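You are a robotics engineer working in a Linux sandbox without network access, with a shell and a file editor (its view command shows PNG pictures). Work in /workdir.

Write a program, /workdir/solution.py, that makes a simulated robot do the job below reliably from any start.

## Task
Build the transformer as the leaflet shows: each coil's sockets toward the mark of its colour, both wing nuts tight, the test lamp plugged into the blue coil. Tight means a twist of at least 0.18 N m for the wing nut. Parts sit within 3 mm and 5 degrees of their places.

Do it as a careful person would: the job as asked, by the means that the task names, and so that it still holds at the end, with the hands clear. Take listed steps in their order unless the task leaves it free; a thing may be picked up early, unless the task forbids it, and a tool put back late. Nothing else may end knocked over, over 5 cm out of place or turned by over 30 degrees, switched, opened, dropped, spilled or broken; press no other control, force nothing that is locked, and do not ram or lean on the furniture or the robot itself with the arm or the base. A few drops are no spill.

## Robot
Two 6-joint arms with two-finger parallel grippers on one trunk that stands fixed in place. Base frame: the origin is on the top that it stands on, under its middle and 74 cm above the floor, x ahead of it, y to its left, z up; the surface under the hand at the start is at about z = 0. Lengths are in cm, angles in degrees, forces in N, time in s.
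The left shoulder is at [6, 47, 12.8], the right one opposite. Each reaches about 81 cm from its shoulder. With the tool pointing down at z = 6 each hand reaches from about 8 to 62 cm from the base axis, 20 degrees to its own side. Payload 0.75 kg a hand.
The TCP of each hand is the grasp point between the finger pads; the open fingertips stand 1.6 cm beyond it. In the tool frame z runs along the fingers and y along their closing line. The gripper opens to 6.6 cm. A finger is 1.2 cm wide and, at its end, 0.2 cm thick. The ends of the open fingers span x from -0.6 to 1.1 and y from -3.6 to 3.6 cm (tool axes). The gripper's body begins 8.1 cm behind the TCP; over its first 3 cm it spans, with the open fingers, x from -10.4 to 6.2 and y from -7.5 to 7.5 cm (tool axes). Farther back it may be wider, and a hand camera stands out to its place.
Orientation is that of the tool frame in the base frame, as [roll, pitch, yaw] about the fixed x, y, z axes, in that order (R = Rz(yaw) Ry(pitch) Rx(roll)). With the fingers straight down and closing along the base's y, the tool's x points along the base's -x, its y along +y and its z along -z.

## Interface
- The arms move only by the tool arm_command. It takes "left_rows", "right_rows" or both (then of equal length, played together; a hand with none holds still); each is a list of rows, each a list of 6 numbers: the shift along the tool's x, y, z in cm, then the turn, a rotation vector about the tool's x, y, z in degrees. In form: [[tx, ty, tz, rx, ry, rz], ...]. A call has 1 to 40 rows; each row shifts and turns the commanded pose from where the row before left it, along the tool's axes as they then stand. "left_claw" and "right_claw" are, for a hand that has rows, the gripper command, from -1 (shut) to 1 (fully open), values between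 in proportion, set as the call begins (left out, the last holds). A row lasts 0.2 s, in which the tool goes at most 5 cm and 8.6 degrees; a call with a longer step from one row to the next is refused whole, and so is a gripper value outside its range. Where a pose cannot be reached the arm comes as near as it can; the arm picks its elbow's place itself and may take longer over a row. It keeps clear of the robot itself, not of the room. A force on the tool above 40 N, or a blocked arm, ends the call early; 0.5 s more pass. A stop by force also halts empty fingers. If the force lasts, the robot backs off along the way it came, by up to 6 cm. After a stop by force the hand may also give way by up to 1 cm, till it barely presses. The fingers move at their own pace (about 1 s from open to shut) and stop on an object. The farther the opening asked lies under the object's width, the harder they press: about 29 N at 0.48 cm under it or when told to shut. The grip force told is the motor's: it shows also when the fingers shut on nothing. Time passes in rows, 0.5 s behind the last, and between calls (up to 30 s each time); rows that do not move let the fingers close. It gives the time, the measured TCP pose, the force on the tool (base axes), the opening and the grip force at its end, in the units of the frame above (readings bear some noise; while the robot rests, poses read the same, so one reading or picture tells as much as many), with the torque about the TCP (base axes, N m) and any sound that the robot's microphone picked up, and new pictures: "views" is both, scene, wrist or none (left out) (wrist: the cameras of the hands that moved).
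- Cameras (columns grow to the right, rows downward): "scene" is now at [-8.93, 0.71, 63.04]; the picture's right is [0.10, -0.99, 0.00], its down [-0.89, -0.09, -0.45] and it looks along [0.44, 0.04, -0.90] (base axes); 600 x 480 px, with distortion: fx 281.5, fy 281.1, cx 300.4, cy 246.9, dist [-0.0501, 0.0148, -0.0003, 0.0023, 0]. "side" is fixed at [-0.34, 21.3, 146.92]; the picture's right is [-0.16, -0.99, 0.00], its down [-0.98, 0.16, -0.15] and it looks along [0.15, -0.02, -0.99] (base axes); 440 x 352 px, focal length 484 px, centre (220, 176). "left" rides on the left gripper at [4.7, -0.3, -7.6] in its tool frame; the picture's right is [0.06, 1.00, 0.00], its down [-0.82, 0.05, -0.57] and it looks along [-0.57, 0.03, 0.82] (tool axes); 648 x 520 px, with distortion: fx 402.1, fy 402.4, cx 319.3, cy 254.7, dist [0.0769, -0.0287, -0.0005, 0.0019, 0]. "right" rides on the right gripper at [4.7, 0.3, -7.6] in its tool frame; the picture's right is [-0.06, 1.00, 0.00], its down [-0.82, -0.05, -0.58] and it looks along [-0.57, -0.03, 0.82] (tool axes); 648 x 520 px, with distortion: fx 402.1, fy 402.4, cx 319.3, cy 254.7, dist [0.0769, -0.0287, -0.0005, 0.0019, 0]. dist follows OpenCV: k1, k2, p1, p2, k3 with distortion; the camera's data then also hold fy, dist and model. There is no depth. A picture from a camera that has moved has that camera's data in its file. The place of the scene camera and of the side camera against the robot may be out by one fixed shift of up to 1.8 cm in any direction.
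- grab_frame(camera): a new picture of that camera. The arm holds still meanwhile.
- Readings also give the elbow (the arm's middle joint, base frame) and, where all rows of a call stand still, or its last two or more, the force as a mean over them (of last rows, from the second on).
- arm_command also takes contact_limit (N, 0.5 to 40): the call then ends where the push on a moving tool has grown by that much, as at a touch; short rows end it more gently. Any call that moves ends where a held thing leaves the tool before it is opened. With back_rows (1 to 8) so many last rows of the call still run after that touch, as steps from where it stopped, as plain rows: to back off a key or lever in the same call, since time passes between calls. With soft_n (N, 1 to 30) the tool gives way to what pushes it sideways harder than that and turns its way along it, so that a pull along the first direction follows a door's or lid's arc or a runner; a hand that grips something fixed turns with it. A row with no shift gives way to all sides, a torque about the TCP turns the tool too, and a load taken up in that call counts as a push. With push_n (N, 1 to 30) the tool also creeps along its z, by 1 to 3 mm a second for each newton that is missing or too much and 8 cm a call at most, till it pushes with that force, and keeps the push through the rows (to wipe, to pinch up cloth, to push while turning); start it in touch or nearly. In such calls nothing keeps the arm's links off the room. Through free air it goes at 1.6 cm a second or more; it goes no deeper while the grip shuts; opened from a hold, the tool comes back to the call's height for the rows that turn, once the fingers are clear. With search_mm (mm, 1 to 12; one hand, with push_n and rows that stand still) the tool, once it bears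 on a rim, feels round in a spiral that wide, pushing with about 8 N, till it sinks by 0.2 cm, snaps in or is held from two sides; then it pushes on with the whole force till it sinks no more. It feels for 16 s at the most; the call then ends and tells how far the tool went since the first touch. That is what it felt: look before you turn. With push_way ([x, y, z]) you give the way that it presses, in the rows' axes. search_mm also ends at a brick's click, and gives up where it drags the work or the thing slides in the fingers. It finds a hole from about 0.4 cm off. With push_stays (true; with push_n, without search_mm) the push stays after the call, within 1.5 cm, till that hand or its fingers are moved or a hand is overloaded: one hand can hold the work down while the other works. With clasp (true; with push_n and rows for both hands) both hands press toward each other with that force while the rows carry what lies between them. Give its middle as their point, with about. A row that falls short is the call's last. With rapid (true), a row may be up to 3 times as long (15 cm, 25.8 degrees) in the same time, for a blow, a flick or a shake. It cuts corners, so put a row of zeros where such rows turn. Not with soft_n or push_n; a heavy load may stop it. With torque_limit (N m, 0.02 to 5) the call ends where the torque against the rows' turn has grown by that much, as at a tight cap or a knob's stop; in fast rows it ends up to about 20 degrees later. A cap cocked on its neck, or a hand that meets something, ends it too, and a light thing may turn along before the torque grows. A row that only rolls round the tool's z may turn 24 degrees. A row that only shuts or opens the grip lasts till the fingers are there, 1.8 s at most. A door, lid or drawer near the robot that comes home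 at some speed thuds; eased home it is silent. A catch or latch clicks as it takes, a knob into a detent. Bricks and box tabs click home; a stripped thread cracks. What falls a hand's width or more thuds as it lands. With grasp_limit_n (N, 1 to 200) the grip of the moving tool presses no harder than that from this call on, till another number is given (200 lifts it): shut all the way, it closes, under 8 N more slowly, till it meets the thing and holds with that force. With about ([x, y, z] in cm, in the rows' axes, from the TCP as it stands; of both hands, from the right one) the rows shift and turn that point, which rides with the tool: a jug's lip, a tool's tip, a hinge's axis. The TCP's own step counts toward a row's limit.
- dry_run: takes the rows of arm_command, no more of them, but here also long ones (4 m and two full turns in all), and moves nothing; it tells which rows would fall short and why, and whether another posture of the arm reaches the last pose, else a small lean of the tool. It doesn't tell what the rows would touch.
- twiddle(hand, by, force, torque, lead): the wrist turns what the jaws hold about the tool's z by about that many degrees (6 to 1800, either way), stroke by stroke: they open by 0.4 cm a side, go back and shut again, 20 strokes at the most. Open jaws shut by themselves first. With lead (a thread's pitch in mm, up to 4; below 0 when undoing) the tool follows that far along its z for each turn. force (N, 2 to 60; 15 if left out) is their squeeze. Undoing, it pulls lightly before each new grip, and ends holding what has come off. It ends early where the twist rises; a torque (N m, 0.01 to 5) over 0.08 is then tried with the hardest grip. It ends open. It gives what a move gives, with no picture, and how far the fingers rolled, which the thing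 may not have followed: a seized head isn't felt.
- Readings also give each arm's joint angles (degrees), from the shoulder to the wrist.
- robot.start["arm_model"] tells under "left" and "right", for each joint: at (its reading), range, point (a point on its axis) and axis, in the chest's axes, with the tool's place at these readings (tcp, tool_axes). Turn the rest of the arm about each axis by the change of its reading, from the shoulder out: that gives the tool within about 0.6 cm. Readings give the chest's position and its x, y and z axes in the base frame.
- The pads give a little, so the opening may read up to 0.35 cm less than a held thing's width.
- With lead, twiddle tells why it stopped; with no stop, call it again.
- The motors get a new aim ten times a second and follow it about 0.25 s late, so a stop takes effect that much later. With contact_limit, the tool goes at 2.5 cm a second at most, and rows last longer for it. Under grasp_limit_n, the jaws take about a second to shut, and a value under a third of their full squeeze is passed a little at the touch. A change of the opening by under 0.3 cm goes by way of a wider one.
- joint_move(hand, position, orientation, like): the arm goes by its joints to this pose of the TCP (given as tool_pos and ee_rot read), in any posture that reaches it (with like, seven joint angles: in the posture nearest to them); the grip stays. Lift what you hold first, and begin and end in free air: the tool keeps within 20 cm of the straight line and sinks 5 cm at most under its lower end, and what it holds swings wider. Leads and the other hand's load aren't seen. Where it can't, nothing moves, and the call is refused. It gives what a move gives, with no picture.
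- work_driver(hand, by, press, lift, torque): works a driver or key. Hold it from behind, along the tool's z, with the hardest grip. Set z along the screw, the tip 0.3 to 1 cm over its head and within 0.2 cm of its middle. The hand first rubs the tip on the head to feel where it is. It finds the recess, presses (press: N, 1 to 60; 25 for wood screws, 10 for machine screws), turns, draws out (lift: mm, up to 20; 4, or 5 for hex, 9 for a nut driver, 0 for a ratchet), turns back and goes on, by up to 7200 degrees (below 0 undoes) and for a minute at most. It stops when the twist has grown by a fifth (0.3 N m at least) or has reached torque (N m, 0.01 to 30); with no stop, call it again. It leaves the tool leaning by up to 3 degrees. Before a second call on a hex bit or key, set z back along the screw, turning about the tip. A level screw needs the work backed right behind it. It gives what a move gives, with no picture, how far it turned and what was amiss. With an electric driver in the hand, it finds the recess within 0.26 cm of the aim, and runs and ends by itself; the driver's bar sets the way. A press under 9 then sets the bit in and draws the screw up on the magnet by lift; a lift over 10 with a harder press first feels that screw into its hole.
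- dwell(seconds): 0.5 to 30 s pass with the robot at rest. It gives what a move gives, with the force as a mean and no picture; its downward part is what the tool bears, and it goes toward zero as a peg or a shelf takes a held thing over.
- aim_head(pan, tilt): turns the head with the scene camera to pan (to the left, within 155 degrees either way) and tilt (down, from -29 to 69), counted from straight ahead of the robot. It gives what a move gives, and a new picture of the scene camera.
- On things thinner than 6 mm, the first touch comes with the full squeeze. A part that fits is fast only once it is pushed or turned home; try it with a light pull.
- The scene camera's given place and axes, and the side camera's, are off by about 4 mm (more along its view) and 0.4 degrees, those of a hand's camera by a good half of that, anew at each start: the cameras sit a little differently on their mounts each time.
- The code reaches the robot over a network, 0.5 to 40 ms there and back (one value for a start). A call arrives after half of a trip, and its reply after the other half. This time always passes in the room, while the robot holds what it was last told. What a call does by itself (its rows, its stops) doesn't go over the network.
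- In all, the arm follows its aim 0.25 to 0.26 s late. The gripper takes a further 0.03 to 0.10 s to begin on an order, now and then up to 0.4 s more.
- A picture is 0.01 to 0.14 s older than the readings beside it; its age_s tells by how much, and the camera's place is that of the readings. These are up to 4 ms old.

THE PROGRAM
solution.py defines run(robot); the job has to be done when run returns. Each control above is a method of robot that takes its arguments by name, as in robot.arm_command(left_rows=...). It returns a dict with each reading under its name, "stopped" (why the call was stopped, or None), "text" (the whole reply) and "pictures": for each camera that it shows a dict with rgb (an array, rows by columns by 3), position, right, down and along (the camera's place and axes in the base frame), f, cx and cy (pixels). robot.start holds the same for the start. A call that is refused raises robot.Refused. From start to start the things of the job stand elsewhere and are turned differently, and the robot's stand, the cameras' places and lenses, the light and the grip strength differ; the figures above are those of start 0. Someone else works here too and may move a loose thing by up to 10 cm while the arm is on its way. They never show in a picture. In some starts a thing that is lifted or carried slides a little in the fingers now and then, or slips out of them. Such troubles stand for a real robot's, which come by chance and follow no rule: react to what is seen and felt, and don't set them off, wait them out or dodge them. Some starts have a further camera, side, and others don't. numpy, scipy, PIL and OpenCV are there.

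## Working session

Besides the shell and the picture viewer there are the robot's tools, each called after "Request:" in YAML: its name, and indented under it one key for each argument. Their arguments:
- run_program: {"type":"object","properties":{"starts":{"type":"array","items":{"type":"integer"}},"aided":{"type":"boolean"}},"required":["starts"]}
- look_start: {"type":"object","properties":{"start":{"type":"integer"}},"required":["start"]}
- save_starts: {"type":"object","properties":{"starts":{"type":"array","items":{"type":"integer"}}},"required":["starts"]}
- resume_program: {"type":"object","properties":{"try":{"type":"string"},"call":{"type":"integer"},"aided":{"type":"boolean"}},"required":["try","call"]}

Start 0 reads:
time_s: 0.0
left_tool_pos: [35.89, 21.31, 22.81]
left_ee_rot: [179.4, -0.6, 179.8]
left_contact_force: [1.0, 0.3, 0.1]
left_moment: [-0.01, -0.02, 0.0]
left_grip_width: 6.6
left_grip_force: 0.1
left_joint angles: [40.7, 7.3, 0.0, 80.8, 0.0, 92.8, 40.4]
left_elbow: [13.4, 40.7, 41.81]
right_tool_pos: [28.12, -6.34, 26.79]
right_ee_rot: [-179.2, -0.4, -179.7]
right_contact_force: [-0.2, 1.0, 0.0]
right_moment: [0.01, 0.03, 0.02]
right_grip_width: 6.6
right_grip_force: 0.0
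right_joint angles: [61.5, 25.0, 0.0, 46.9, 0.0, 108.9, 61.1]
right_elbow: [14.6, -31.1, 37.5]
chest position: [-0.02, 0.01, 12.81]
chest axes: [[1.0, -0.0004, 0.0], [0.0004, 1.0, 0.0], [0.0, 0.0, 1.0]]
head pan, tilt: [5.7, 63.5]
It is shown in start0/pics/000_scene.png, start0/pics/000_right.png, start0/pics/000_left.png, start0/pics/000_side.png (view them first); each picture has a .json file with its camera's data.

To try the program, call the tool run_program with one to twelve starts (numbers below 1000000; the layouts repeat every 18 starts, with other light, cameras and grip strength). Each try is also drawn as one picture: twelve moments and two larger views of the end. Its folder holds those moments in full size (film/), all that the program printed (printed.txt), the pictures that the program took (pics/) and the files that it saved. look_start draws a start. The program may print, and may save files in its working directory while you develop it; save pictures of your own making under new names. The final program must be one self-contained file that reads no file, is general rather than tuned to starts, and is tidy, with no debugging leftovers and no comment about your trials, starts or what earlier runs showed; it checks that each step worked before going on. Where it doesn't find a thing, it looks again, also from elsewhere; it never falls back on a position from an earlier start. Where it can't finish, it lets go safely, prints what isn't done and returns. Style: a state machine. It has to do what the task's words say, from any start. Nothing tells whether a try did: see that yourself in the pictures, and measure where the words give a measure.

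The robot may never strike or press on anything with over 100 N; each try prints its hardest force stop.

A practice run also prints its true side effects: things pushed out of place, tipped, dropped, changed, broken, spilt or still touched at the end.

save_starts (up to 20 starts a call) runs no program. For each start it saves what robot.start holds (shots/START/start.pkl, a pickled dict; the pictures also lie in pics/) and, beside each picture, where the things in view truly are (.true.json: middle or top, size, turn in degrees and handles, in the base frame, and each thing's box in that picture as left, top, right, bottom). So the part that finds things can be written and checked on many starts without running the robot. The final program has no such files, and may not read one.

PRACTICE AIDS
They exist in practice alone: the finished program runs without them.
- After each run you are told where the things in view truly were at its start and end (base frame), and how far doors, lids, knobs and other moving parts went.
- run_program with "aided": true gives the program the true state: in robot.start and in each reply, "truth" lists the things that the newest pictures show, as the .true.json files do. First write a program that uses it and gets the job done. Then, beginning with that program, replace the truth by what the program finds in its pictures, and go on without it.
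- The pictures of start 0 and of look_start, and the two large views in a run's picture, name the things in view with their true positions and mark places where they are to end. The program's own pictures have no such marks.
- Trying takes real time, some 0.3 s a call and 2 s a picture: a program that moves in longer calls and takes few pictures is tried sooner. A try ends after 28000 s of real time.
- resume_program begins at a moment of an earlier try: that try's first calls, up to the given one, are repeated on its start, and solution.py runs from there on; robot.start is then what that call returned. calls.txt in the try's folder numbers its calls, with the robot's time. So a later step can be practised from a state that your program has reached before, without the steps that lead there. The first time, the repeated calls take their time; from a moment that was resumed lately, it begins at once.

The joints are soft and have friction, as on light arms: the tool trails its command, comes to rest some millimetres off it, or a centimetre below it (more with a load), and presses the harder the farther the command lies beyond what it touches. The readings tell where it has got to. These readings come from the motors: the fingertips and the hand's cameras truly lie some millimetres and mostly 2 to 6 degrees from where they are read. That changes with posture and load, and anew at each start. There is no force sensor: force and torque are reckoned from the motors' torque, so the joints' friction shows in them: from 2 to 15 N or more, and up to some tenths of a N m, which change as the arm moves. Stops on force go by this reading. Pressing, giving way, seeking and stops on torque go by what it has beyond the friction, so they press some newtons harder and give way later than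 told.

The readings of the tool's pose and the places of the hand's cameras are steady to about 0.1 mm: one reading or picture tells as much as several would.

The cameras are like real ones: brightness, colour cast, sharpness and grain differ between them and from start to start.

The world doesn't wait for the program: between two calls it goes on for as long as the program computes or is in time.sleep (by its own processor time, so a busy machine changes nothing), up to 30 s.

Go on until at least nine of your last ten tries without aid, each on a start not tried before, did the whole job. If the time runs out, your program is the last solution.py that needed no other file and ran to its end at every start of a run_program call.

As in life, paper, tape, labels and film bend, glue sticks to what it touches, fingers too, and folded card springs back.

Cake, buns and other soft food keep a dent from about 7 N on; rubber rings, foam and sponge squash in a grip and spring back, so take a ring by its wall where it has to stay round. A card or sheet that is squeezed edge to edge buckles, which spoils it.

```bash
cd /workdir; ls -laR . | head -100; nproc; free -g; python3 -V
```

```text
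.:
total 16
drwxr-xr-x  4 agent agent 4096 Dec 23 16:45 .
drwxr-xr-x 22 root  root  4096 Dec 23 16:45 ..
drwxr-xr-x  2 agent agent 4096 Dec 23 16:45 pics
drwxr-xr-x  3 agent agent 4096 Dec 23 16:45 start0

./pics:
total 8
drwxr-xr-x 2 agent agent 4096 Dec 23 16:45 .
drwxr-xr-x 4 agent agent 4096 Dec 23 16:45 ..

./start0:
total 12
drwxr-xr-x 3 agent agent 4096 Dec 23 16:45 .
drwxr-xr-x 4 agent agent 4096 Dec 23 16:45 ..
drwxr-xr-x 2 agent agent 4096 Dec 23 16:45 pics

./start0/pics:
total 1612
drwxr-xr-x 2 agent agent   4096 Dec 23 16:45 .
drwxr-xr-x 3 agent agent   4096 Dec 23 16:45 ..
-rw-r--r-- 1 agent agent    273 Jan  1  1970 000_left.json
-rw-r--r-- 1 agent agent 463291 Jan  1  1970 000_left.png
-rw-r--r-- 1 agent agent    276 Jan  1  1970 000_right.json
-rw-r--r-- 1 agent agent 458941 Jan  1  1970 000_right.png
-rw-r--r-- 1 agent agent    272 Jan  1  1970 000_scene.json
-rw-r--r-- 1 agent agent 445828 Jan  1  1970 000_scene.png
-rw-r--r-- 1 agent agent    195 Jan  1  1970 000_side.json
-rw-r--r-- 1 agent agent 246114 Jan  1  1970 000_side.png
2
               total        used        free      shared  buff/cache   available
Mem:               3           0           3           0           0           3
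Swap:              0           0           0
Python 3.13.15
```

View /workdir/start0/pics/000_scene.png

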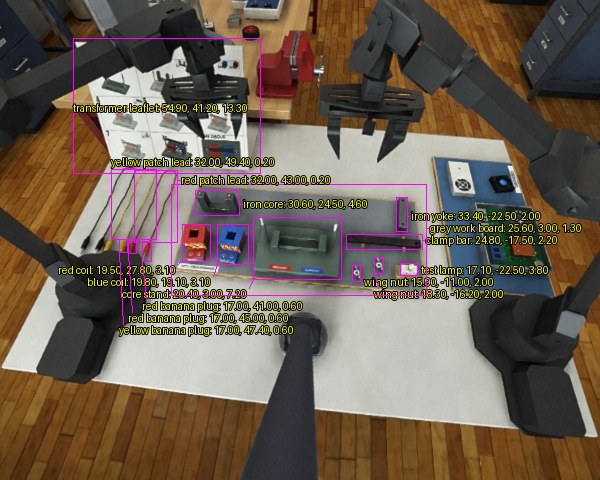

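View /workdir/start0/pics/000_right.png

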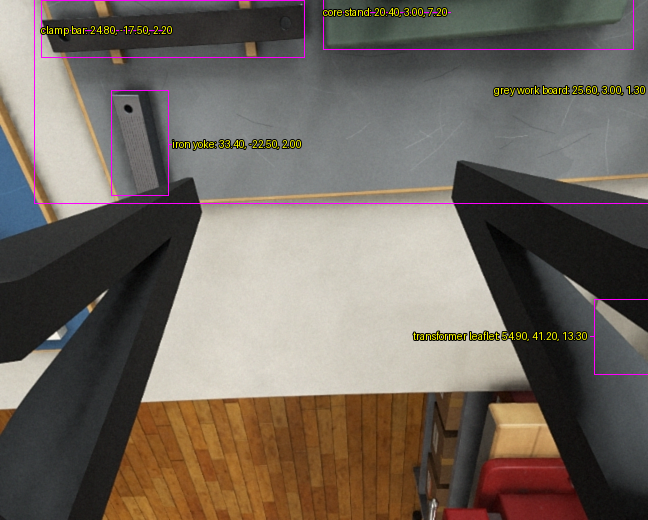

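View /workdir/start0/pics/000_left.png

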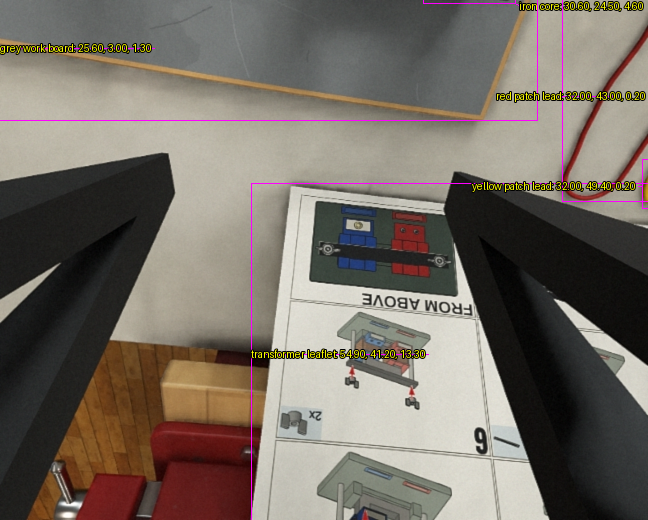

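View /workdir/start0/pics/000_side.png

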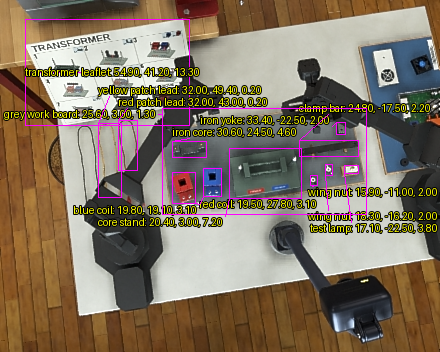

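Request:
save_starts:
  starts: [0,1,2,3,4,5,6,7,8,9,10,11,12,13,14,15,16,17]

```text
shots/0: start.pkl, pics/000_scene.true.json, pics/000_right.true.json, pics/000_left.true.json, pics/000_side.true.json
shots/1: start.pkl, pics/000_scene.true.json, pics/000_right.true.json, pics/000_left.true.json, pics/000_side.true.json
shots/2: start.pkl, pics/000_scene.true.json, pics/000_right.true.json, pics/000_left.true.json, pics/000_side.true.json
shots/3: start.pkl, pics/000_scene.true.json, pics/000_right.true.json, pics/000_left.true.json, pics/000_side.true.json
shots/4: start.pkl, pics/000_scene.true.json, pics/000_right.true.json, pics/000_left.true.json, pics/000_side.true.json
shots/5: start.pkl, pics/000_scene.true.json, pics/000_right.true.json, pics/000_left.true.json, pics/000_side.true.json
shots/6: start.pkl, pics/000_scene.true.json, pics/000_right.true.json, pics/000_left.true.json, pics/000_side.true.json
shots/7: start.pkl, pics/000_scene.true.json, pics/000_right.true.json, pics/000_left.true.json, pics/000_side.true.json
shots/8: start.pkl, pics/000_scene.true.json, pics/000_right.true.json, pics/000_left.true.json, pics/000_side.true.json
shots/9: start.pkl, pics/000_scene.true.json, pics/000_right.true.json, pics/000_left.true.json, pics/000_side.true.json
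shots/10: start.pkl, pics/000_scene.true.json, pics/000_right.true.json, pics/000_left.true.json, pics/000_side.true.json
shots/11: start.pkl, pics/000_scene.true.json, pics/000_right.true.json, pics/000_left.true.json, pics/000_side.true.json
shots/12: start.pkl, pics/000_scene.true.json, pics/000_right.true.json, pics/000_left.true.json, pics/000_side.true.json
shots/13: start.pkl, pics/000_scene.true.json, pics/000_right.true.json, pics/000_left.true.json, pics/000_side.true.json
shots/14: start.pkl, pics/000_scene.true.json, pics/000_right.true.json, pics/000_left.true.json, pics/000_side.true.json
shots/15: start.pkl, pics/000_scene.true.json, pics/000_right.true.json, pics/000_left.true.json, pics/000_side.true.json
shots/16: start.pkl, pics/000_scene.true.json, pics/000_right.true.json, pics/000_left.true.json, pics/000_side.true.json
shots/17: start.pkl, pics/000_scene.true.json, pics/000_right.true.json, pics/000_left.true.json, pics/000_side.true.json
```

```bash
cd /workdir; cat start0/pics/*.json; pip list 2>/dev/null
```

```text
{"position": [31.28, 20.94, 30.41], "right": [-0.0544, 0.9985, 0.0115], "down": [0.8232, 0.0383, 0.5664], "along": [0.5652, 0.0403, -0.824], "f": 402.1, "cx": 319.3, "cy": 254.7, "fy": 402.4, "dist": [0.0769, -0.0287, -0.0005, 0.0019, 0], "model": "radial", "age_s": 0.042}{"position": [23.42, -5.94, 34.41], "right": [0.0565, 0.9983, -0.0135], "down": [0.8205, -0.0388, 0.5702], "along": [0.5687, -0.0433, -0.8213], "f": 402.1, "cx": 319.3, "cy": 254.7, "fy": 402.4, "dist": [0.0769, -0.0287, -0.0005, 0.0019, 0], "model": "radial", "age_s": 0.028}{"position": [-8.93, 0.71, 63.04], "right": [0.0996, -0.995, 0.0], "down": [-0.8908, -0.0892, -0.4456], "along": [0.4434, 0.0444, -0.8952], "f": 281.5, "cx": 300.4, "cy": 246.9, "fy": 281.1, "dist":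 [-0.0501, 0.0148, -0.0003, 0.0023, 0], "model": "radial", "age_s": 0.046}{"position": [-0.34, 21.3, 146.92], "right": [-0.1585, -0.9874, 0.0], "down": [-0.9756, 0.1566, -0.1542], "along": [0.1522, -0.0244, -0.988], "f": 483.6, "cx": 220.0, "cy": 176.0, "age_s": 0.058}
```

```bash
cd /workdir; ls -R shots/0 shots/1; cat shots/0/pics/000_scene.true.json; echo; python3 -c "
import pickle
d=pickle.load(open('shots/0/start.pkl','rb'))
for k,v in d.items():
    if k=='pictures':
        for c,p in v.items():
            print(c,{a:(b if a!='rgb' else b.shape) for a,b in p.items()})
    else: print(k,repr(v))
"; python3 -c "
import numpy, scipy, PIL, cv2
print(numpy.__version__, scipy.__version__, PIL.__version__, cv2.__version__)"; python3 -c "import matplotlib"; which gcc g++ cc
```

```text
shots/0:
pics
start.pkl

shots/0/pics:
000_left.json
000_left.png
000_left.true.json
000_right.json
000_right.png
000_right.true.json
000_scene.json
000_scene.png
000_scene.true.json
000_side.json
000_side.png
000_side.true.json

shots/1:
pics
start.pkl

shots/1/pics:
000_left.json
000_left.png
000_left.true.json
000_right.json
000_right.png
000_right.true.json
000_scene.json
000_scene.png
000_scene.true.json
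000_side.json
000_side.png
000_side.true.json
{"time_s": 0.0, "things": [{"name": "iron core", "centre": [30.6, 24.5, 4.6], "size": [9.4, 2.0, 7.2], "yaw": -90.0, "tilt": 0, "foot_top_z": [1.0, 8.2], "box": [195, 190, 239, 215]}, {"name": "red coil", "centre": [19.5, 27.8, 3.1], "size": [5.2, 7.9, 4.2], "yaw": -82.0, "tilt": 0, "foot_top_z": [1.0, 5.2], "box": [182, 224, 210, 261]}, {"name": "blue coil", "centre": [19.8, 19.1, 3.1], "size": [5.2, 7.9, 4.2], "yaw": -96.0, "tilt": 0, "foot_top_z": [1.0, 5.2], "box": [217, 224, 248, 264]}, {"name": "iron yoke", "centre": [33.4, -22.5, 2.0], "size": [9.4, 2.0, 2.0], "yaw": -4.0, "tilt": 0, "foot_top_z": [1.0, 3.0], "box": [396, 197, 407, 231]}, {"name": "clamp bar", "centre": [24.8, -17.5, 2.2], "size": [18.0, 2.0, 0.8], "yaw": -90.0, "tilt": 0, "foot_top_z": [1.8, 2.6], "box": [346, 234, 422, 249]}, {"name": "wing nut", "centre": [15.9, -11.0, 2.0], "size": [3.4, 1.6, 2.0], "yaw": -160.0, "tilt": 0, "foot_top_z": [1.0, 3.0], "box": [352, 265, 360, 281]}, {"name": "wing nut", "centre": [18.3, -16.2, 2.0], "size": [3.4, 1.6, 2.0], "yaw": -160.0, "tilt": 0, "foot_top_z": [1.0, 3.0], "box": [374, 257, 383, 273]}, {"name": "test lamp", "centre": [17.1, -22.5, 3.8], "size": [3.6, 1.7, 4.9], "yaw": -90.0, "tilt": 0, "foot_top_z": [1.3, 6.2], "box": [400, 263, 417, 275]}, {"name": "core stand", "centre": [20.4, 3.0, 7.2], "size": [20.0, 12.5, 12.4], "yaw": -90.0, "tilt": 0, "foot_top_z": [1.0, 13.4], "box": [253, 217, 341, 279]}, {"name": "grey work board", "centre": [25.6, 3.0, 1.3], "size": [60.0, 26.0, 2.6], "yaw": -90.0, "tilt": 0, "foot_top_z": [0.0, 2.6], "box": [171, 184, 426, 295]}, {"name": "transformer leaflet", "centre": [54.9, 41.2, 13.3], "size": [42.0, 19.3, 26.5], "yaw": -89.0, "tilt": 0, "foot_top_z": [0.0, 26.5], "box":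 [73, 38, 260, 173]}, {"name": "red patch lead", "centre": [32.0, 43.0, 0.2], "corners": [[19.5, 41.0, 0.6], [43.0, 41.7, 0.2], [43.2, 44.5, 0.2], [19.5, 45.0, 0.6]], "top_z": 0.6, "box": [134, 170, 177, 242]}, {"name": "red banana plug", "centre": [17.0, 41.0, 0.6], "size": [1.2, 1.2, 5.4], "yaw": 94.0, "tilt": 90, "foot_top_z": [0.0, 1.2], "box": [142, 241, 151, 261]}, {"name": "yellow patch lead", "centre": [32.0, 49.4, 0.2], "corners": [[19.5, 47.4, 0.6], [42.9, 48.1, 0.2], [42.6, 50.9, 0.2], [19.5, 51.4, 0.6]], "top_z": 0.6, "box": [111, 169, 156, 239]}, {"name": "red banana plug", "centre": [17.0, 45.0, 0.6], "size": [1.2, 1.2, 5.4], "yaw": 117.0, "tilt": 90, "foot_top_z": [0.0, 1.2], "box": [128, 240, 136, 253]}, {"name": "yellow banana plug", "centre": [17.0, 47.4, 0.6], "size": [1.2, 1.2, 5.4], "yaw": -95.0, "tilt": 90, "foot_top_z": [0.0, 1.2], "box": [119, 239, 127, 252]}]}
stopped None
text 'time_s: 0.0\nleft_tool_pos: [35.89, 21.31, 22.81]\nleft_ee_rot: [179.4, -0.6, 179.8]\nleft_contact_force: [1.0, 0.3, 0.1]\nleft_moment: [-0.01, -0.02, 0.0]\nleft_grip_width: 6.6\nleft_grip_force: 0.1\nleft_joint angles: [40.7, 7.3, 0.0, 80.8, 0.0, 92.8, 40.4]\nleft_elbow: [13.4, 40.7, 41.81]\nright_tool_pos: [28.12, -6.34, 26.79]\nright_ee_rot: [-179.2, -0.4, -179.7]\nright_contact_force: [-0.2, 1.0, 0.0]\nright_moment: [0.01, 0.03, 0.02]\nright_grip_width: 6.6\nright_grip_force: 0.0\nright_joint angles: [61.5, 25.0, 0.0, 46.9, 0.0, 108.9, 61.1]\nright_elbow: [14.6, -31.1, 37.5]\nchest position: [-0.02, 0.01, 12.81]\nchest axes: [[1.0, -0.0004, 0.0], [0.0004, 1.0, 0.0], [0.0, 0.0, 1.0]]\nhead pan, tilt: [5.7, 63.5]'
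time_s 0.0
left_tool_pos [35.89, 21.31, 22.81]
left_ee_rot [179.4, -0.6, 179.8]
left_contact_force [1.0, 0.3, 0.1]
left_moment [-0.01, -0.02, 0.0]
left_grip_width 6.6
left_grip_force 0.1
left_joint angles [40.7, 7.3, 0.0, 80.8, 0.0, 92.8, 40.4]
left_elbow [13.4, 40.7, 41.81]
right_tool_pos [28.12, -6.34, 26.79]
right_ee_rot [-179.2, -0.4, -179.7]
right_contact_force [-0.2, 1.0, 0.0]
right_moment [0.01, 0.03, 0.02]
right_grip_width 6.6
right_grip_force 0.0
right_joint angles [61.5, 25.0, 0.0, 46.9, 0.0, 108.9, 61.1]
right_elbow [14.6, -31.1, 37.5]
chest position [-0.02, 0.01, 12.81]
chest axes [[1.0, -0.0004, 0.0], [0.0004, 1.0, 0.0], [0.0, 0.0, 1.0]]
head pan, tilt [5.7, 63.5]
scene {'position': array([-8.93,  0.71, 63.04]), 'right': array([ 0.0996, -0.995 ,  0.    ]), 'down': array([-0.8908, -0.0892, -0.4456]), 'along': array([ 0.4434,  0.0444, -0.8952]), 'f': 281.5, 'cx': 300.4, 'cy': 246.9, 'fy': 281.1, 'dist': array([-0.0501,  0.0148, -0.0003,  0.0023,  0.    ]), 'model': 'radial', 'age_s': 0.046, 'rgb': (480, 600, 3)}
right {'position': array([23.42, -5.94, 34.41]), 'right': array([ 0.0565,  0.9983, -0.0135]), 'down': array([ 0.8205, -0.0388,  0.5702]), 'along': array([ 0.5687, -0.0433, -0.8213]), 'f': 402.1, 'cx': 319.3, 'cy': 254.7, 'fy': 402.4, 'dist': array([ 0.0769, -0.0287, -0.0005,  0.0019,  0.    ]), 'model': 'radial', 'age_s': 0.028, 'rgb': (520, 648, 3)}
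left {'position': array([31.28, 20.94, 30.41]), 'right': array([-0.0544,  0.9985,  0.0115]), 'down': array([0.8232, 0.0383, 0.5664]), 'along': array([ 0.5652,  0.0403, -0.824 ]), 'f': 402.1, 'cx': 319.3, 'cy': 254.7, 'fy': 402.4, 'dist': array([ 0.0769, -0.0287, -0.0005,  0.0019,  0.    ]), 'model': 'radial', 'age_s': 0.042, 'rgb': (520, 648, 3)}
side {'position': array([ -0.34,  21.3 , 146.92]), 'right': array([-0.1585, -0.9874,  0.    ]), 'down': array([-0.9756,  0.1566, -0.1542]), 'along': array([ 0.1522, -0.0244, -0.988 ]), 'f': 483.6, 'cx': 220.0, 'cy': 176.0, 'age_s': 0.058, 'rgb': (352, 440, 3)}
arm_model {'left': {'at': [40.68, 7.29, 0.0, 80.84, -0.01, 92.76, 40.42], 'range': [[-175.0, 175.0], [-104.0, 70.0], [0.0, 0.0], [2.0, 178.0], [-175.0, 175.0], [-105.0, 126.0], [-175.0, 175.0]], 'point': [[6.0, 47.0, -4.8], [6.0, 47.0, 0.0], [6.0, 47.0, 0.0], [13.37, 40.67, 29.01], [28.53, 27.64, 29.66], [36.11, 21.12, 29.99], [35.98, 21.23, 19.51]], 'axis': [[0.0, 0.0, -1.0], [0.6518, 0.7584, 0.0], [0.0, 0.0, 0.0], [0.6518, 0.7584, 0.0], [-0.758, 0.6515, -0.0327], [0.6518, 0.7584, 0.0002], [0.0115, -0.0102, 0.9999]], 'slides': [False, False, False, False, False, False, False], 'tcp': [35.88, 21.33, 10.01], 'tool_axes': [[-0.9999, 0.0036, 0.0108], [0.0037, 0.9999, 0.0102], [-0.0107, 0.0102, -0.9999]]}, 'right': {'at': [61.46, 25.02, 0.0, 46.94, -0.03, 108.93, 61.09], 'range': [[-175.0, 175.0], [-104.0, 70.0], [0.0, 0.0], [2.0, 178.0], [-175.0, 175.0], [-105.0, 126.0], [-175.0, 175.0]], 'point': [[6.0, -47.0, -4.8], [6.0, -47.0, 0.0], [6.0, -47.0, 0.0], [14.64, -31.11, 24.67], [23.72, -14.41, 30.87], [28.27, -6.06, 33.96], [28.19, -6.2, 23.49]], 'axis': [[0.0, 0.0, 1.0], [-0.8785, 0.4778, 0.0], [0.0, 0.0, 0.0], [-0.8785, 0.4778, 0.0], [0.4543, 0.8353, 0.3098], [-0.8784, 0.4779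, -0.0005], [-0.0069, -0.0139, -0.9999]], 'slides': [False, False, False, False, False, False, False], 'tcp': [28.14, -6.33, 13.99], 'tool_axes': [[-1.0, -0.0054, 0.0062], [-0.0055, 0.9999, -0.0138], [-0.0061, -0.0138, -0.9999]]}}
2.3.5 1.16.1 12.3.0 4.12.0Traceback (most recent call last):
  File "<string>", line 1, in <module>
    import matplotlib
ModuleNotFoundError: No module named 'matplotlib'
which: no gcc in (/usr/local/sbin:/usr/local/bin:/usr/sbin:/usr/bin:/sbin:/bin)
which: no g++ in (/usr/local/sbin:/usr/local/bin:/usr/sbin:/usr/bin:/sbin:/bin)
which: no cc in (/usr/local/sbin:/usr/local/bin:/usr/sbin:/usr/bin:/sbin:/bin)
```

```bash
cd /workdir; cat > /tmp/a.py <<'E'
import json,glob,pickle
for s in range(18):
    d=pickle.load(open(f'shots/{s}/start.pkl','rb'))
    print('==',s,list(d['pictures']),d['left_tool_pos'],d['right_tool_pos'],d['head pan, tilt'],d['chest position'], d['pictures']['scene']['position'], d['pictures']['scene']['f'], d['pictures']['left']['f'])
    seen={}
    for c in ['scene','side','left','right']:
        try: t=json.load(open(f'shots/{s}/pics/000_{c}.true.json'))
        except: continue
        for x in t['things']:
            seen[(x['name'],tuple(x['centre']))]=x
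    for k,x in seen.items():
        if 'lead' in k[0] or 'plug' in k[0]: continue
        print('   ',x['name'],x['centre'],x.get('size'),x.get('yaw'),x.get('tilt'))
E
python3 /tmp/a.py
```

```text
== 0 ['scene', 'right', 'left', 'side'] [35.89, 21.31, 22.81] [28.12, -6.34, 26.79] [5.7, 63.5] [-0.02, 0.01, 12.81] [-8.93  0.71 63.04] 281.5 402.1
    iron core [30.6, 24.5, 4.6] [9.4, 2.0, 7.2] -90.0 0
    red coil [19.5, 27.8, 3.1] [5.2, 7.9, 4.2] -82.0 0
    blue coil [19.8, 19.1, 3.1] [5.2, 7.9, 4.2] -96.0 0
    iron yoke [33.4, -22.5, 2.0] [9.4, 2.0, 2.0] -4.0 0
    clamp bar [24.8, -17.5, 2.2] [18.0, 2.0, 0.8] -90.0 0
    wing nut [15.9, -11.0, 2.0] [3.4, 1.6, 2.0] -160.0 0
    wing nut [18.3, -16.2, 2.0] [3.4, 1.6, 2.0] -160.0 0
    test lamp [17.1, -22.5, 3.8] [3.6, 1.7, 4.9] -90.0 0
    core stand [20.4, 3.0, 7.2] [20.0, 12.5, 12.4] -90.0 0
    grey work board [25.6, 3.0, 1.3] [60.0, 26.0, 2.6] -90.0 0
    transformer leaflet [54.9, 41.2, 13.3] [42.0, 19.3, 26.5] -89.0 0
== 1 ['scene', 'right', 'left', 'side'] [31.71, 15.44, 22.77] [34.12, -8.89, 22.68] [7.9, 58.6] [-0.01, 0.0, 12.81] [-8.25  1.08 63.67] 331.3 402.1
    iron core [35.6, 24.5, 4.6] [9.4, 2.0, 7.2] -90.0 0
    red coil [24.5, 27.8, 3.1] [5.2, 7.9, 4.2] -82.0 0
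    blue coil [24.8, 19.1, 3.1] [5.2, 7.9, 4.2] -96.0 0
    iron yoke [38.4, -22.5, 2.0] [9.4, 2.0, 2.0] -4.0 0
    clamp bar [29.8, -17.5, 2.2] [18.0, 2.0, 0.8] -90.0 0
    wing nut [20.9, -11.0, 2.0] [3.4, 1.6, 2.0] -160.0 0
    wing nut [23.3, -16.2, 2.0] [3.4, 1.6, 2.0] -160.0 0
    test lamp [22.1, -22.5, 3.8] [3.6, 1.7, 4.9] -90.0 0
    core stand [25.4, 3.0, 7.2] [20.0, 12.5, 12.4] -90.0 0
    grey work board [30.6, 3.0, 1.3] [60.0, 26.0, 2.6] -90.0 0
    knurled nut [21.9, -39.5, 1.7] [2.5, 2.5, 1.4] 180.0 0
    transformer leaflet [60.1, 39.9, 13.3] [42.0, 19.3, 26.5] -90.0 0
== 2 ['scene', 'right', 'left', 'side'] [34.21, 8.54, 22.66] [29.68, -19.21, 27.98] [-17.3, 63.9] [-0.0, 0.01, 12.8] [-9.26 -2.09 62.99] 249.1 402.1
    iron core [35.6, 19.5, 4.6] [9.4, 2.0, 7.2] -90.0 0
    red coil [24.5, 22.8, 3.1] [5.2, 7.9, 4.2] -82.0 0
    blue coil [24.8, 14.1, 3.1] [5.2, 7.9, 4.2] -96.0 0
    iron yoke [38.4, -27.5, 2.0] [9.4, 2.0, 2.0] -4.0 0
    clamp bar [29.8, -22.5, 2.2] [18.0, 2.0, 0.8] -90.0 0
    wing nut [20.9, -16.0, 2.0] [3.4, 1.6, 2.0] -160.0 0
    wing nut [23.3, -21.2, 2.0] [3.4, 1.6, 2.0] -160.0 0
    test lamp [22.1, -27.5, 3.8] [3.6, 1.7, 4.9] -90.0 0
    core stand [25.3, -2.0, 7.2] [20.0, 12.5, 12.4] -90.0 0
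    grey work board [30.6, -2.0, 1.3] [60.0, 26.0, 2.6] -90.0 0
    knurled nut [21.9, -44.5, 1.7] [2.5, 2.5, 1.4] 180.0 0
    transformer leaflet [60.6, 36.5, 13.3] [42.0, 19.3, 26.5] -90.0 0
== 3 ['scene', 'right', 'left', 'side'] [33.51, 11.01, 25.13] [31.47, -15.86, 22.78] [-6.0, 51.1] [0.01, -0.0, 12.8] [-7.25 -0.92 64.77] 289.1 402.1
    iron core [35.6, 19.5, 4.6] [9.4, 2.0, 7.2] -90.0 0
    red coil [24.5, 22.8, 3.1] [5.2, 7.9, 4.2] -82.0 0
    blue coil [24.8, 14.1, 3.1] [5.2, 7.9, 4.2] -96.0 0
    iron yoke [38.4, -27.5, 2.0] [9.4, 2.0, 2.0] -4.0 0
    clamp bar [29.8, -22.5, 2.2] [18.0, 2.0, 0.8] -90.0 0
    wing nut [20.9, -16.0, 2.0] [3.4, 1.6, 2.0] -160.0 0
    wing nut [23.3, -21.2, 2.0] [3.4, 1.6, 2.0] -160.0 0
    test lamp [22.1, -27.5, 3.8] [3.6, 1.7, 4.9] -90.0 0
    core stand [25.3, -2.0, 7.2] [20.0, 12.5, 12.4] -90.0 0
    grey work board [30.6, -2.0, 1.3] [60.0, 26.0, 2.6] -90.0 0
    knurled nut [21.9, -44.5, 1.7] [2.5, 2.5, 1.4] 180.0 0
    transformer leaflet [60.6, 36.5, 13.3] [42.0, 19.3, 26.5] -90.0 0
    air duct [52.3, -45.0, 1.7] [11.3, 5.7, 1.4] 0.0 0
== 4 ['scene', 'right', 'left', 'side'] [32.46, 13.81, 22.71] [29.86, -18.86, 25.62] [-6.2, 61.5] [0.0, -0.0, 12.8] [-8.63 -0.8  63.3 ] 307.6 402.1
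    iron core [35.6, 19.5, 4.6] [9.4, 2.0, 7.2] -90.0 0
    red coil [24.5, 22.8, 3.1] [5.2, 7.9, 4.2] -82.0 0
    blue coil [24.8, 14.1, 3.1] [5.2, 7.9, 4.2] -96.0 0
    iron yoke [38.4, -27.5, 2.0] [9.4, 2.0, 2.0] -4.0 0
    clamp bar [29.8, -22.5, 2.2] [18.0, 2.0, 0.8] -90.0 0
    wing nut [20.9, -16.0, 2.0] [3.4, 1.6, 2.0] -160.0 0
    wing nut [23.3, -21.2, 2.0] [3.4, 1.6, 2.0] -160.0 0
    test lamp [22.1, -27.5, 3.8] [3.6, 1.7, 4.9] -90.0 0
    core stand [25.3, -2.0, 7.2] [20.0, 12.5, 12.4] -90.0 0
    grey work board [30.6, -2.0, 1.3] [60.0, 26.0, 2.6] -90.0 0
    knurled nut [21.9, -44.5, 1.7] [2.5, 2.5, 1.4] 180.0 0
== 5 ['scene', 'right', 'left', 'side'] [33.26, 11.67, 26.09] [32.03, -14.74, 22.77] [-13.5, 60.3] [0.0, 0.01, 12.81] [-8.62 -1.76 63.45] 253.8 402.1
    iron core [35.6, 19.5, 4.6] [9.4, 2.0, 7.2] -90.0 0
    red coil [24.5, 22.8, 3.1] [5.2, 7.9, 4.2] -82.0 0
    blue coil [24.8, 14.1, 3.1] [5.2, 7.9, 4.2] -96.0 0
    iron yoke [38.4, -27.5, 2.0] [9.4, 2.0, 2.0] -4.0 0
    clamp bar [29.8, -22.5, 2.2] [18.0, 2.0, 0.8] -90.0 0
    wing nut [20.9, -16.0, 2.0] [3.4, 1.6, 2.0] -160.0 0
    wing nut [23.3, -21.2, 2.0] [3.4, 1.6, 2.0] -160.0 0
    test lamp [22.1, -27.5, 3.8] [3.6, 1.7, 4.9] -90.0 0
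    core stand [25.3, -2.0, 7.2] [20.0, 12.5, 12.4] -90.0 0
    grey work board [30.6, -2.0, 1.3] [60.0, 26.0, 2.6] -90.0 0
    knurled nut [21.9, -44.5, 1.7] [2.5, 2.5, 1.4] 180.0 0
    transformer leaflet [60.6, 36.5, 13.3] [42.0, 19.3, 26.5] -90.0 0
== 6 ['scene', 'right', 'left', 'side'] [33.53, 10.72, 22.72] [31.67, -15.43, 22.81] [-9.9, 50.5] [-0.0, -0.01, 12.81] [-7.26 -1.53 64.86] 297.5 402.1
    iron core [35.6, 19.5, 4.6] [9.4, 2.0, 7.2] -90.0 0
    red coil [24.5, 22.8, 3.1] [5.2, 7.9, 4.2] -82.0 0
    blue coil [24.8, 14.1, 3.1] [5.2, 7.9, 4.2] -96.0 0
    iron yoke [38.4, -27.5, 2.0] [9.4, 2.0, 2.0] -4.0 0
    clamp bar [29.8, -22.5, 2.2] [18.0, 2.0, 0.8] -90.0 0
    wing nut [20.9, -16.0, 2.0] [3.4, 1.6, 2.0] -160.0 0
    wing nut [23.3, -21.2, 2.0] [3.4, 1.6, 2.0] -160.0 0
    test lamp [22.1, -27.5, 3.8] [3.6, 1.7, 4.9] -90.0 0
    core stand [25.3, -2.0, 7.2] [20.0, 12.5, 12.4] -90.0 0
    grey work board [30.6, -2.0, 1.3] [60.0, 26.0, 2.6] -90.0 0
    knurled nut [21.9, -44.5, 1.7] [2.5, 2.5, 1.4] 180.0 0
    transformer leaflet [60.6, 36.5, 13.3] [42.0, 19.3, 26.5] -90.0 0
== 7 ['scene', 'right', 'left', 'side'] [33.04, 12.36, 27.19] [32.41, -13.91, 22.78] [-4.9, 58.8] [0.0, -0.01, 12.81] [-8.23 -0.66 63.66] 302.3 402.1
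    iron core [35.6, 19.5, 4.6] [9.4, 2.0, 7.2] -90.0 0
    red coil [24.5, 22.8, 3.1] [5.2, 7.9, 4.2] -82.0 0
    blue coil [24.8, 14.1, 3.1] [5.2, 7.9, 4.2] -96.0 0
    iron yoke [38.4, -27.5, 2.0] [9.4, 2.0, 2.0] -4.0 0
    clamp bar [29.8, -22.5, 2.2] [18.0, 2.0, 0.8] -90.0 0
    wing nut [20.9, -16.0, 2.0] [3.4, 1.6, 2.0] -160.0 0
    wing nut [23.3, -21.2, 2.0] [3.4, 1.6, 2.0] -160.0 0
    test lamp [22.1, -27.5, 3.8] [3.6, 1.7, 4.9] -90.0 0
    core stand [25.3, -2.0, 7.2] [20.0, 12.5, 12.4] -90.0 0
    grey work board [30.6, -2.0, 1.3] [60.0, 26.0, 2.6] -90.0 0
    knurled nut [21.9, -44.5, 1.7] [2.5, 2.5, 1.4] 180.0 0
    transformer leaflet [60.6, 36.5, 13.3] [42.0, 19.3, 26.5] -90.0 0
== 8 ['scene', 'right', 'left', 'side'] [28.05, 6.62, 27.56] [32.54, -13.65, 26.49] [3.1, 59.2] [-0.01, 0.01, 12.79] [-8.26  0.43 63.6 ] 292.0 402.1
    iron core [35.6, 19.5, 4.6] [9.4, 2.0, 7.2] -90.0 0
    red coil [24.5, 22.8, 3.1] [5.2, 7.9, 4.2] -82.0 0
    blue coil [24.8, 14.1, 3.1] [5.2, 7.9, 4.2] -96.0 0
    iron yoke [38.4, -27.5, 2.0] [9.4, 2.0, 2.0] -4.0 0
    clamp bar [29.8, -22.5, 2.2] [18.0, 2.0, 0.8] -90.0 0
    wing nut [20.9, -16.0, 2.0] [3.4, 1.6, 2.0] -160.0 0
    wing nut [23.3, -21.2, 2.0] [3.4, 1.6, 2.0] -160.0 0
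    test lamp [22.1, -27.5, 3.8] [3.6, 1.7, 4.9] -90.0 0
    core stand [25.3, -2.0, 7.2] [20.0, 12.5, 12.4] -90.0 0
    grey work board [30.6, -2.0, 1.3] [60.0, 26.0, 2.6] -90.0 0
    knurled nut [21.9, -44.5, 1.7] [2.5, 2.5, 1.4] 180.0 0
    air duct [52.3, -45.0, 1.7] [11.3, 5.7, 1.4] 0.0 0
== 9 ['scene', 'right', 'left', 'side'] [28.13, 6.42, 27.07] [34.75, -23.05, 22.82] [-3.4, 57.9] [-0.02, -0.01, 12.8] [-8.09 -0.47 63.77] 304.2 402.1
    iron core [35.6, 19.5, 4.6] [9.4, 2.0, 7.2] -90.0 0
    red coil [24.5, 22.8, 3.1] [5.2, 7.9, 4.2] -82.0 0
    blue coil [24.8, 14.1, 3.1] [5.2, 7.9, 4.2] -96.0 0
    iron yoke [38.4, -27.5, 2.0] [9.4, 2.0, 2.0] -4.0 0
    clamp bar [29.8, -22.5, 2.2] [18.0, 2.0, 0.8] -90.0 0
    wing nut [20.9, -16.0, 2.0] [3.4, 1.6, 2.0] -160.0 0
    wing nut [23.3, -21.2, 2.0] [3.4, 1.6, 2.0] -160.0 0
    test lamp [22.1, -27.5, 3.8] [3.6, 1.7, 4.9] -90.0 0
    core stand [25.3, -2.0, 7.2] [20.0, 12.5, 12.4] -90.0 0
    grey work board [30.6, -2.0, 1.3] [60.0, 26.0, 2.6] -90.0 0
    knurled nut [21.9, -44.5, 1.7] [2.5, 2.5, 1.4] 180.0 0
    air duct [52.3, -45.0, 1.7] [11.3, 5.7, 1.4] 0.0 0
    repair board [40.1, -50.5, 0.5] [42.0, 24.0, 1.0] 0.0 0
    class computer [34.1, -54.0, 3.7] [18.0, 15.0, 5.4] 0.0 0
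== 10 ['scene', 'right', 'left', 'side'] [28.08, 6.72, 27.72] [36.17, -20.85, 22.81] [1.7, 59.3] [-0.0, -0.0, 12.79] [-8.27  0.22 63.59] 314.8 402.1
    iron core [35.6, 19.5, 4.6] [9.4, 2.0, 7.2] -90.0 0
    red coil [24.5, 22.8, 3.1] [5.2, 7.9, 4.2] -82.0 0
    blue coil [24.8, 14.1, 3.1] [5.2, 7.9, 4.2] -96.0 0
    iron yoke [38.4, -27.5, 2.0] [9.4, 2.0, 2.0] -4.0 0
    clamp bar [29.8, -22.5, 2.2] [18.0, 2.0, 0.8] -90.0 0
    wing nut [20.9, -16.0, 2.0] [3.4, 1.6, 2.0] -160.0 0
    wing nut [23.3, -21.2, 2.0] [3.4, 1.6, 2.0] -160.0 0
    test lamp [22.1, -27.5, 3.8] [3.6, 1.7, 4.9] -90.0 0
    core stand [25.3, -2.0, 7.2] [20.0, 12.5, 12.4] -90.0 0
    grey work board [30.6, -2.0, 1.3] [60.0, 26.0, 2.6] -90.0 0
    knurled nut [21.9, -44.5, 1.7] [2.5, 2.5, 1.4] 180.0 0
    air duct [52.3, -45.0, 1.7] [11.3, 5.7, 1.4] 0.0 0
    repair board [40.1, -50.5, 0.5] [42.0, 24.0, 1.0] 0.0 0
    class computer [34.1, -54.0, 3.7] [18.0, 15.0, 5.4] 0.0 0
== 11 ['scene', 'right', 'left', 'side'] [32.97, 12.52, 26.73] [29.54, -19.36, 29.79] [3.9, 51.1] [-0.01, 0.01, 12.82] [-7.22  0.6  64.77] 268.2 402.1
    iron core [35.6, 19.5, 4.6] [9.4, 2.0, 7.2] -90.0 0
    red coil [24.5, 22.8, 3.1] [5.2, 7.9, 4.2] -82.0 0
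    blue coil [24.8, 14.1, 3.1] [5.2, 7.9, 4.2] -96.0 0
    iron yoke [38.4, -27.5, 2.0] [9.4, 2.0, 2.0] -4.0 0
    clamp bar [29.8, -22.5, 2.2] [18.0, 2.0, 0.8] -90.0 0
    wing nut [20.9, -16.0, 2.0] [3.4, 1.6, 2.0] -160.0 0
    wing nut [23.3, -21.2, 2.0] [3.4, 1.6, 2.0] -160.0 0
    test lamp [22.1, -27.5, 3.8] [3.6, 1.7, 4.9] -90.0 0
    core stand [25.3, -2.0, 7.2] [20.0, 12.5, 12.4] -90.0 0
    grey work board [30.6, -2.0, 1.3] [60.0, 26.0, 2.6] -90.0 0
    knurled nut [21.9, -44.5, 1.7] [2.5, 2.5, 1.4] 180.0 0
    transformer leaflet [60.6, 36.5, 13.3] [42.0, 19.3, 26.5] -90.0 0
== 12 ['scene', 'right', 'left', 'side'] [32.4, 14.02, 27.85] [30.08, -18.51, 24.93] [-0.3, 57.9] [0.0, 0.0, 12.79] [-8.080e+00 -4.000e-02  6.378e+01] 331.2 402.1
    iron core [35.6, 19.5, 4.6] [9.4, 2.0, 7.2] -90.0 0
    red coil [24.5, 22.8, 3.1] [5.2, 7.9, 4.2] -82.0 0
    blue coil [24.8, 14.1, 3.1] [5.2, 7.9, 4.2] -96.0 0
    iron yoke [38.4, -27.5, 2.0] [9.4, 2.0, 2.0] -4.0 0
    clamp bar [29.8, -22.5, 2.2] [18.0, 2.0, 0.8] -90.0 0
    wing nut [20.9, -16.0, 2.0] [3.4, 1.6, 2.0] -160.0 0
    wing nut [23.3, -21.2, 2.0] [3.4, 1.6, 2.0] -160.0 0
    test lamp [22.1, -27.5, 3.8] [3.6, 1.7, 4.9] -90.0 0
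    core stand [25.3, -2.0, 7.2] [20.0, 12.5, 12.4] -90.0 0
    grey work board [30.6, -2.0, 1.3] [60.0, 26.0, 2.6] -90.0 0
    knurled nut [21.9, -44.5, 1.7] [2.5, 2.5, 1.4] 180.0 0
    transformer leaflet [60.6, 36.5, 13.3] [42.0, 19.3, 26.5] -90.0 0
== 13 ['scene', 'right', 'left', 'side'] [28.11, 6.42, 26.67] [31.8, -15.33, 22.83] [-2.3, 58.5] [-0.0, -0.01, 12.81] [-8.17 -0.31 63.69] 255.3 402.1
    iron core [35.6, 19.5, 4.6] [9.4, 2.0, 7.2] -90.0 0
    red coil [24.5, 22.8, 3.1] [5.2, 7.9, 4.2] -82.0 0
    blue coil [24.8, 14.1, 3.1] [5.2, 7.9, 4.2] -96.0 0
    iron yoke [38.4, -27.5, 2.0] [9.4, 2.0, 2.0] -4.0 0
    clamp bar [29.8, -22.5, 2.2] [18.0, 2.0, 0.8] -90.0 0
    wing nut [20.9, -16.0, 2.0] [3.4, 1.6, 2.0] -160.0 0
    wing nut [23.3, -21.2, 2.0] [3.4, 1.6, 2.0] -160.0 0
    test lamp [22.1, -27.5, 3.8] [3.6, 1.7, 4.9] -90.0 0
    core stand [25.3, -2.0, 7.2] [20.0, 12.5, 12.4] -90.0 0
    grey work board [30.6, -2.0, 1.3] [60.0, 26.0, 2.6] -90.0 0
    knurled nut [21.9, -44.5, 1.7] [2.5, 2.5, 1.4] 180.0 0
    air duct [52.3, -45.0, 1.7] [11.3, 5.7, 1.4] 0.0 0
    repair board [40.1, -50.5, 0.5] [42.0, 24.0, 1.0] 0.0 0
== 14 ['scene', 'right', 'left', 'side'] [32.46, 13.76, 22.71] [32.32, -14.07, 22.73] [2.1, 50.6] [-0.0, -0.0, 12.81] [-7.15  0.33 64.84] 325.2 402.1
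    iron core [35.6, 19.5, 4.6] [9.4, 2.0, 7.2] -90.0 0
    red coil [24.5, 22.8, 3.1] [5.2, 7.9, 4.2] -82.0 0
    blue coil [24.8, 14.1, 3.1] [5.2, 7.9, 4.2] -96.0 0
    iron yoke [38.4, -27.5, 2.0] [9.4, 2.0, 2.0] -4.0 0
    clamp bar [29.8, -22.5, 2.2] [18.0, 2.0, 0.8] -90.0 0
    wing nut [20.9, -16.0, 2.0] [3.4, 1.6, 2.0] -160.0 0
    wing nut [23.3, -21.2, 2.0] [3.4, 1.6, 2.0] -160.0 0
    test lamp [22.1, -27.5, 3.8] [3.6, 1.7, 4.9] -90.0 0
    core stand [25.3, -2.0, 7.2] [20.0, 12.5, 12.4] -90.0 0
    grey work board [30.6, -2.0, 1.3] [60.0, 26.0, 2.6] -90.0 0
    knurled nut [21.9, -44.5, 1.7] [2.5, 2.5, 1.4] 180.0 0
== 15 ['scene', 'right', 'left', 'side'] [34.15, 8.66, 22.69] [31.28, -16.37, 22.81] [0.5, 57.9] [-0.0, 0.01, 12.79] [-8.080e+00  6.000e-02  6.377e+01] 335.6 402.1
    iron core [35.6, 19.5, 4.6] [9.4, 2.0, 7.2] -90.0 0
    red coil [24.5, 22.8, 3.1] [5.2, 7.9, 4.2] -82.0 0
    blue coil [24.8, 14.1, 3.1] [5.2, 7.9, 4.2] -96.0 0
    iron yoke [38.4, -27.5, 2.0] [9.4, 2.0, 2.0] -4.0 0
    clamp bar [29.8, -22.5, 2.2] [18.0, 2.0, 0.8] -90.0 0
    wing nut [20.9, -16.0, 2.0] [3.4, 1.6, 2.0] -160.0 0
    wing nut [23.3, -21.2, 2.0] [3.4, 1.6, 2.0] -160.0 0
    test lamp [22.1, -27.5, 3.8] [3.6, 1.7, 4.9] -90.0 0
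    core stand [25.3, -2.0, 7.2] [20.0, 12.5, 12.4] -90.0 0
    grey work board [30.6, -2.0, 1.3] [60.0, 26.0, 2.6] -90.0 0
    knurled nut [21.9, -44.5, 1.7] [2.5, 2.5, 1.4] 180.0 0
    air duct [52.3, -45.0, 1.7] [11.3, 5.7, 1.4] 0.0 0
    transformer leaflet [60.6, 36.5, 13.3] [42.0, 19.3, 26.5] -90.0 0
== 16 ['scene', 'right', 'left', 'side'] [33.85, 9.83, 22.7] [31.54, -15.8, 27.46] [4.6, 55.3] [0.0, 0.01, 12.8] [-7.74  0.66 64.14] 290.0 402.1
    iron core [35.6, 19.5, 4.6] [9.4, 2.0, 7.2] -90.0 0
    red coil [24.5, 22.8, 3.1] [5.2, 7.9, 4.2] -82.0 0
    blue coil [24.8, 14.1, 3.1] [5.2, 7.9, 4.2] -96.0 0
    iron yoke [38.4, -27.5, 2.0] [9.4, 2.0, 2.0] -4.0 0
    clamp bar [29.8, -22.5, 2.2] [18.0, 2.0, 0.8] -90.0 0
    wing nut [20.9, -16.0, 2.0] [3.4, 1.6, 2.0] -160.0 0
    wing nut [23.3, -21.2, 2.0] [3.4, 1.6, 2.0] -160.0 0
    test lamp [22.1, -27.5, 3.8] [3.6, 1.7, 4.9] -90.0 0
    core stand [25.3, -2.0, 7.2] [20.0, 12.5, 12.4] -90.0 0
    grey work board [30.6, -2.0, 1.3] [60.0, 26.0, 2.6] -90.0 0
    transformer leaflet [60.6, 36.5, 13.3] [42.0, 19.3, 26.5] -90.0 0
    knurled nut [21.9, -44.5, 1.7] [2.5, 2.5, 1.4] 180.0 0
== 17 ['scene', 'right', 'left', 'side'] [33.03, 12.23, 22.78] [35.14, -22.49, 22.8] [6.6, 56.6] [0.01, -0.01, 12.8] [-7.95  0.93 63.96] 298.5 402.1
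    iron core [35.6, 19.5, 4.6] [9.4, 2.0, 7.2] -90.0 0
    red coil [24.5, 22.8, 3.1] [5.2, 7.9, 4.2] -82.0 0
    blue coil [24.8, 14.1, 3.1] [5.2, 7.9, 4.2] -96.0 0
    iron yoke [38.4, -27.5, 2.0] [9.4, 2.0, 2.0] -4.0 0
    clamp bar [29.8, -22.5, 2.2] [18.0, 2.0, 0.8] -90.0 0
    wing nut [20.9, -16.0, 2.0] [3.4, 1.6, 2.0] -160.0 0
    wing nut [23.3, -21.2, 2.0] [3.4, 1.6, 2.0] -160.0 0
    test lamp [22.1, -27.5, 3.8] [3.6, 1.7, 4.9] -90.0 0
    core stand [25.3, -2.0, 7.2] [20.0, 12.5, 12.4] -90.0 0
    grey work board [30.6, -2.0, 1.3] [60.0, 26.0, 2.6] -90.0 0
    knurled nut [21.9, -44.5, 1.7] [2.5, 2.5, 1.4] -180.0 0
    air duct [52.4, -45.0, 1.7] [11.3, 5.7, 1.4] 0.0 0
    repair board [40.1, -50.5, 0.5] [42.0, 24.0, 1.0] 0.0 0
```

```bash
cd /workdir; mkdir -p /tmp/v; python3 -c "
import cv2,numpy as np
ims=[cv2.imread(f'shots/{s}/pics/000_scene.png') for s in range(18)]
print([i.shape for i in ims])
for k in range(3):
    g=ims[k*6:k*6+6]
    cv2.imwrite(f'/tmp/v/m{k}.png',np.vstack([np.hstack(g[:3]),np.hstack(g[3:])]))
"
```

```text
[(480, 600, 3), (480, 600, 3), (480, 600, 3), (480, 600, 3), (480, 600, 3), (480, 600, 3), (480, 600, 3), (480, 600, 3), (480, 600, 3), (480, 600, 3), (480, 600, 3), (480, 600, 3), (480, 600, 3), (480, 600, 3), (480, 600, 3), (480, 600, 3), (480, 600, 3), (480, 600, 3)]
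```

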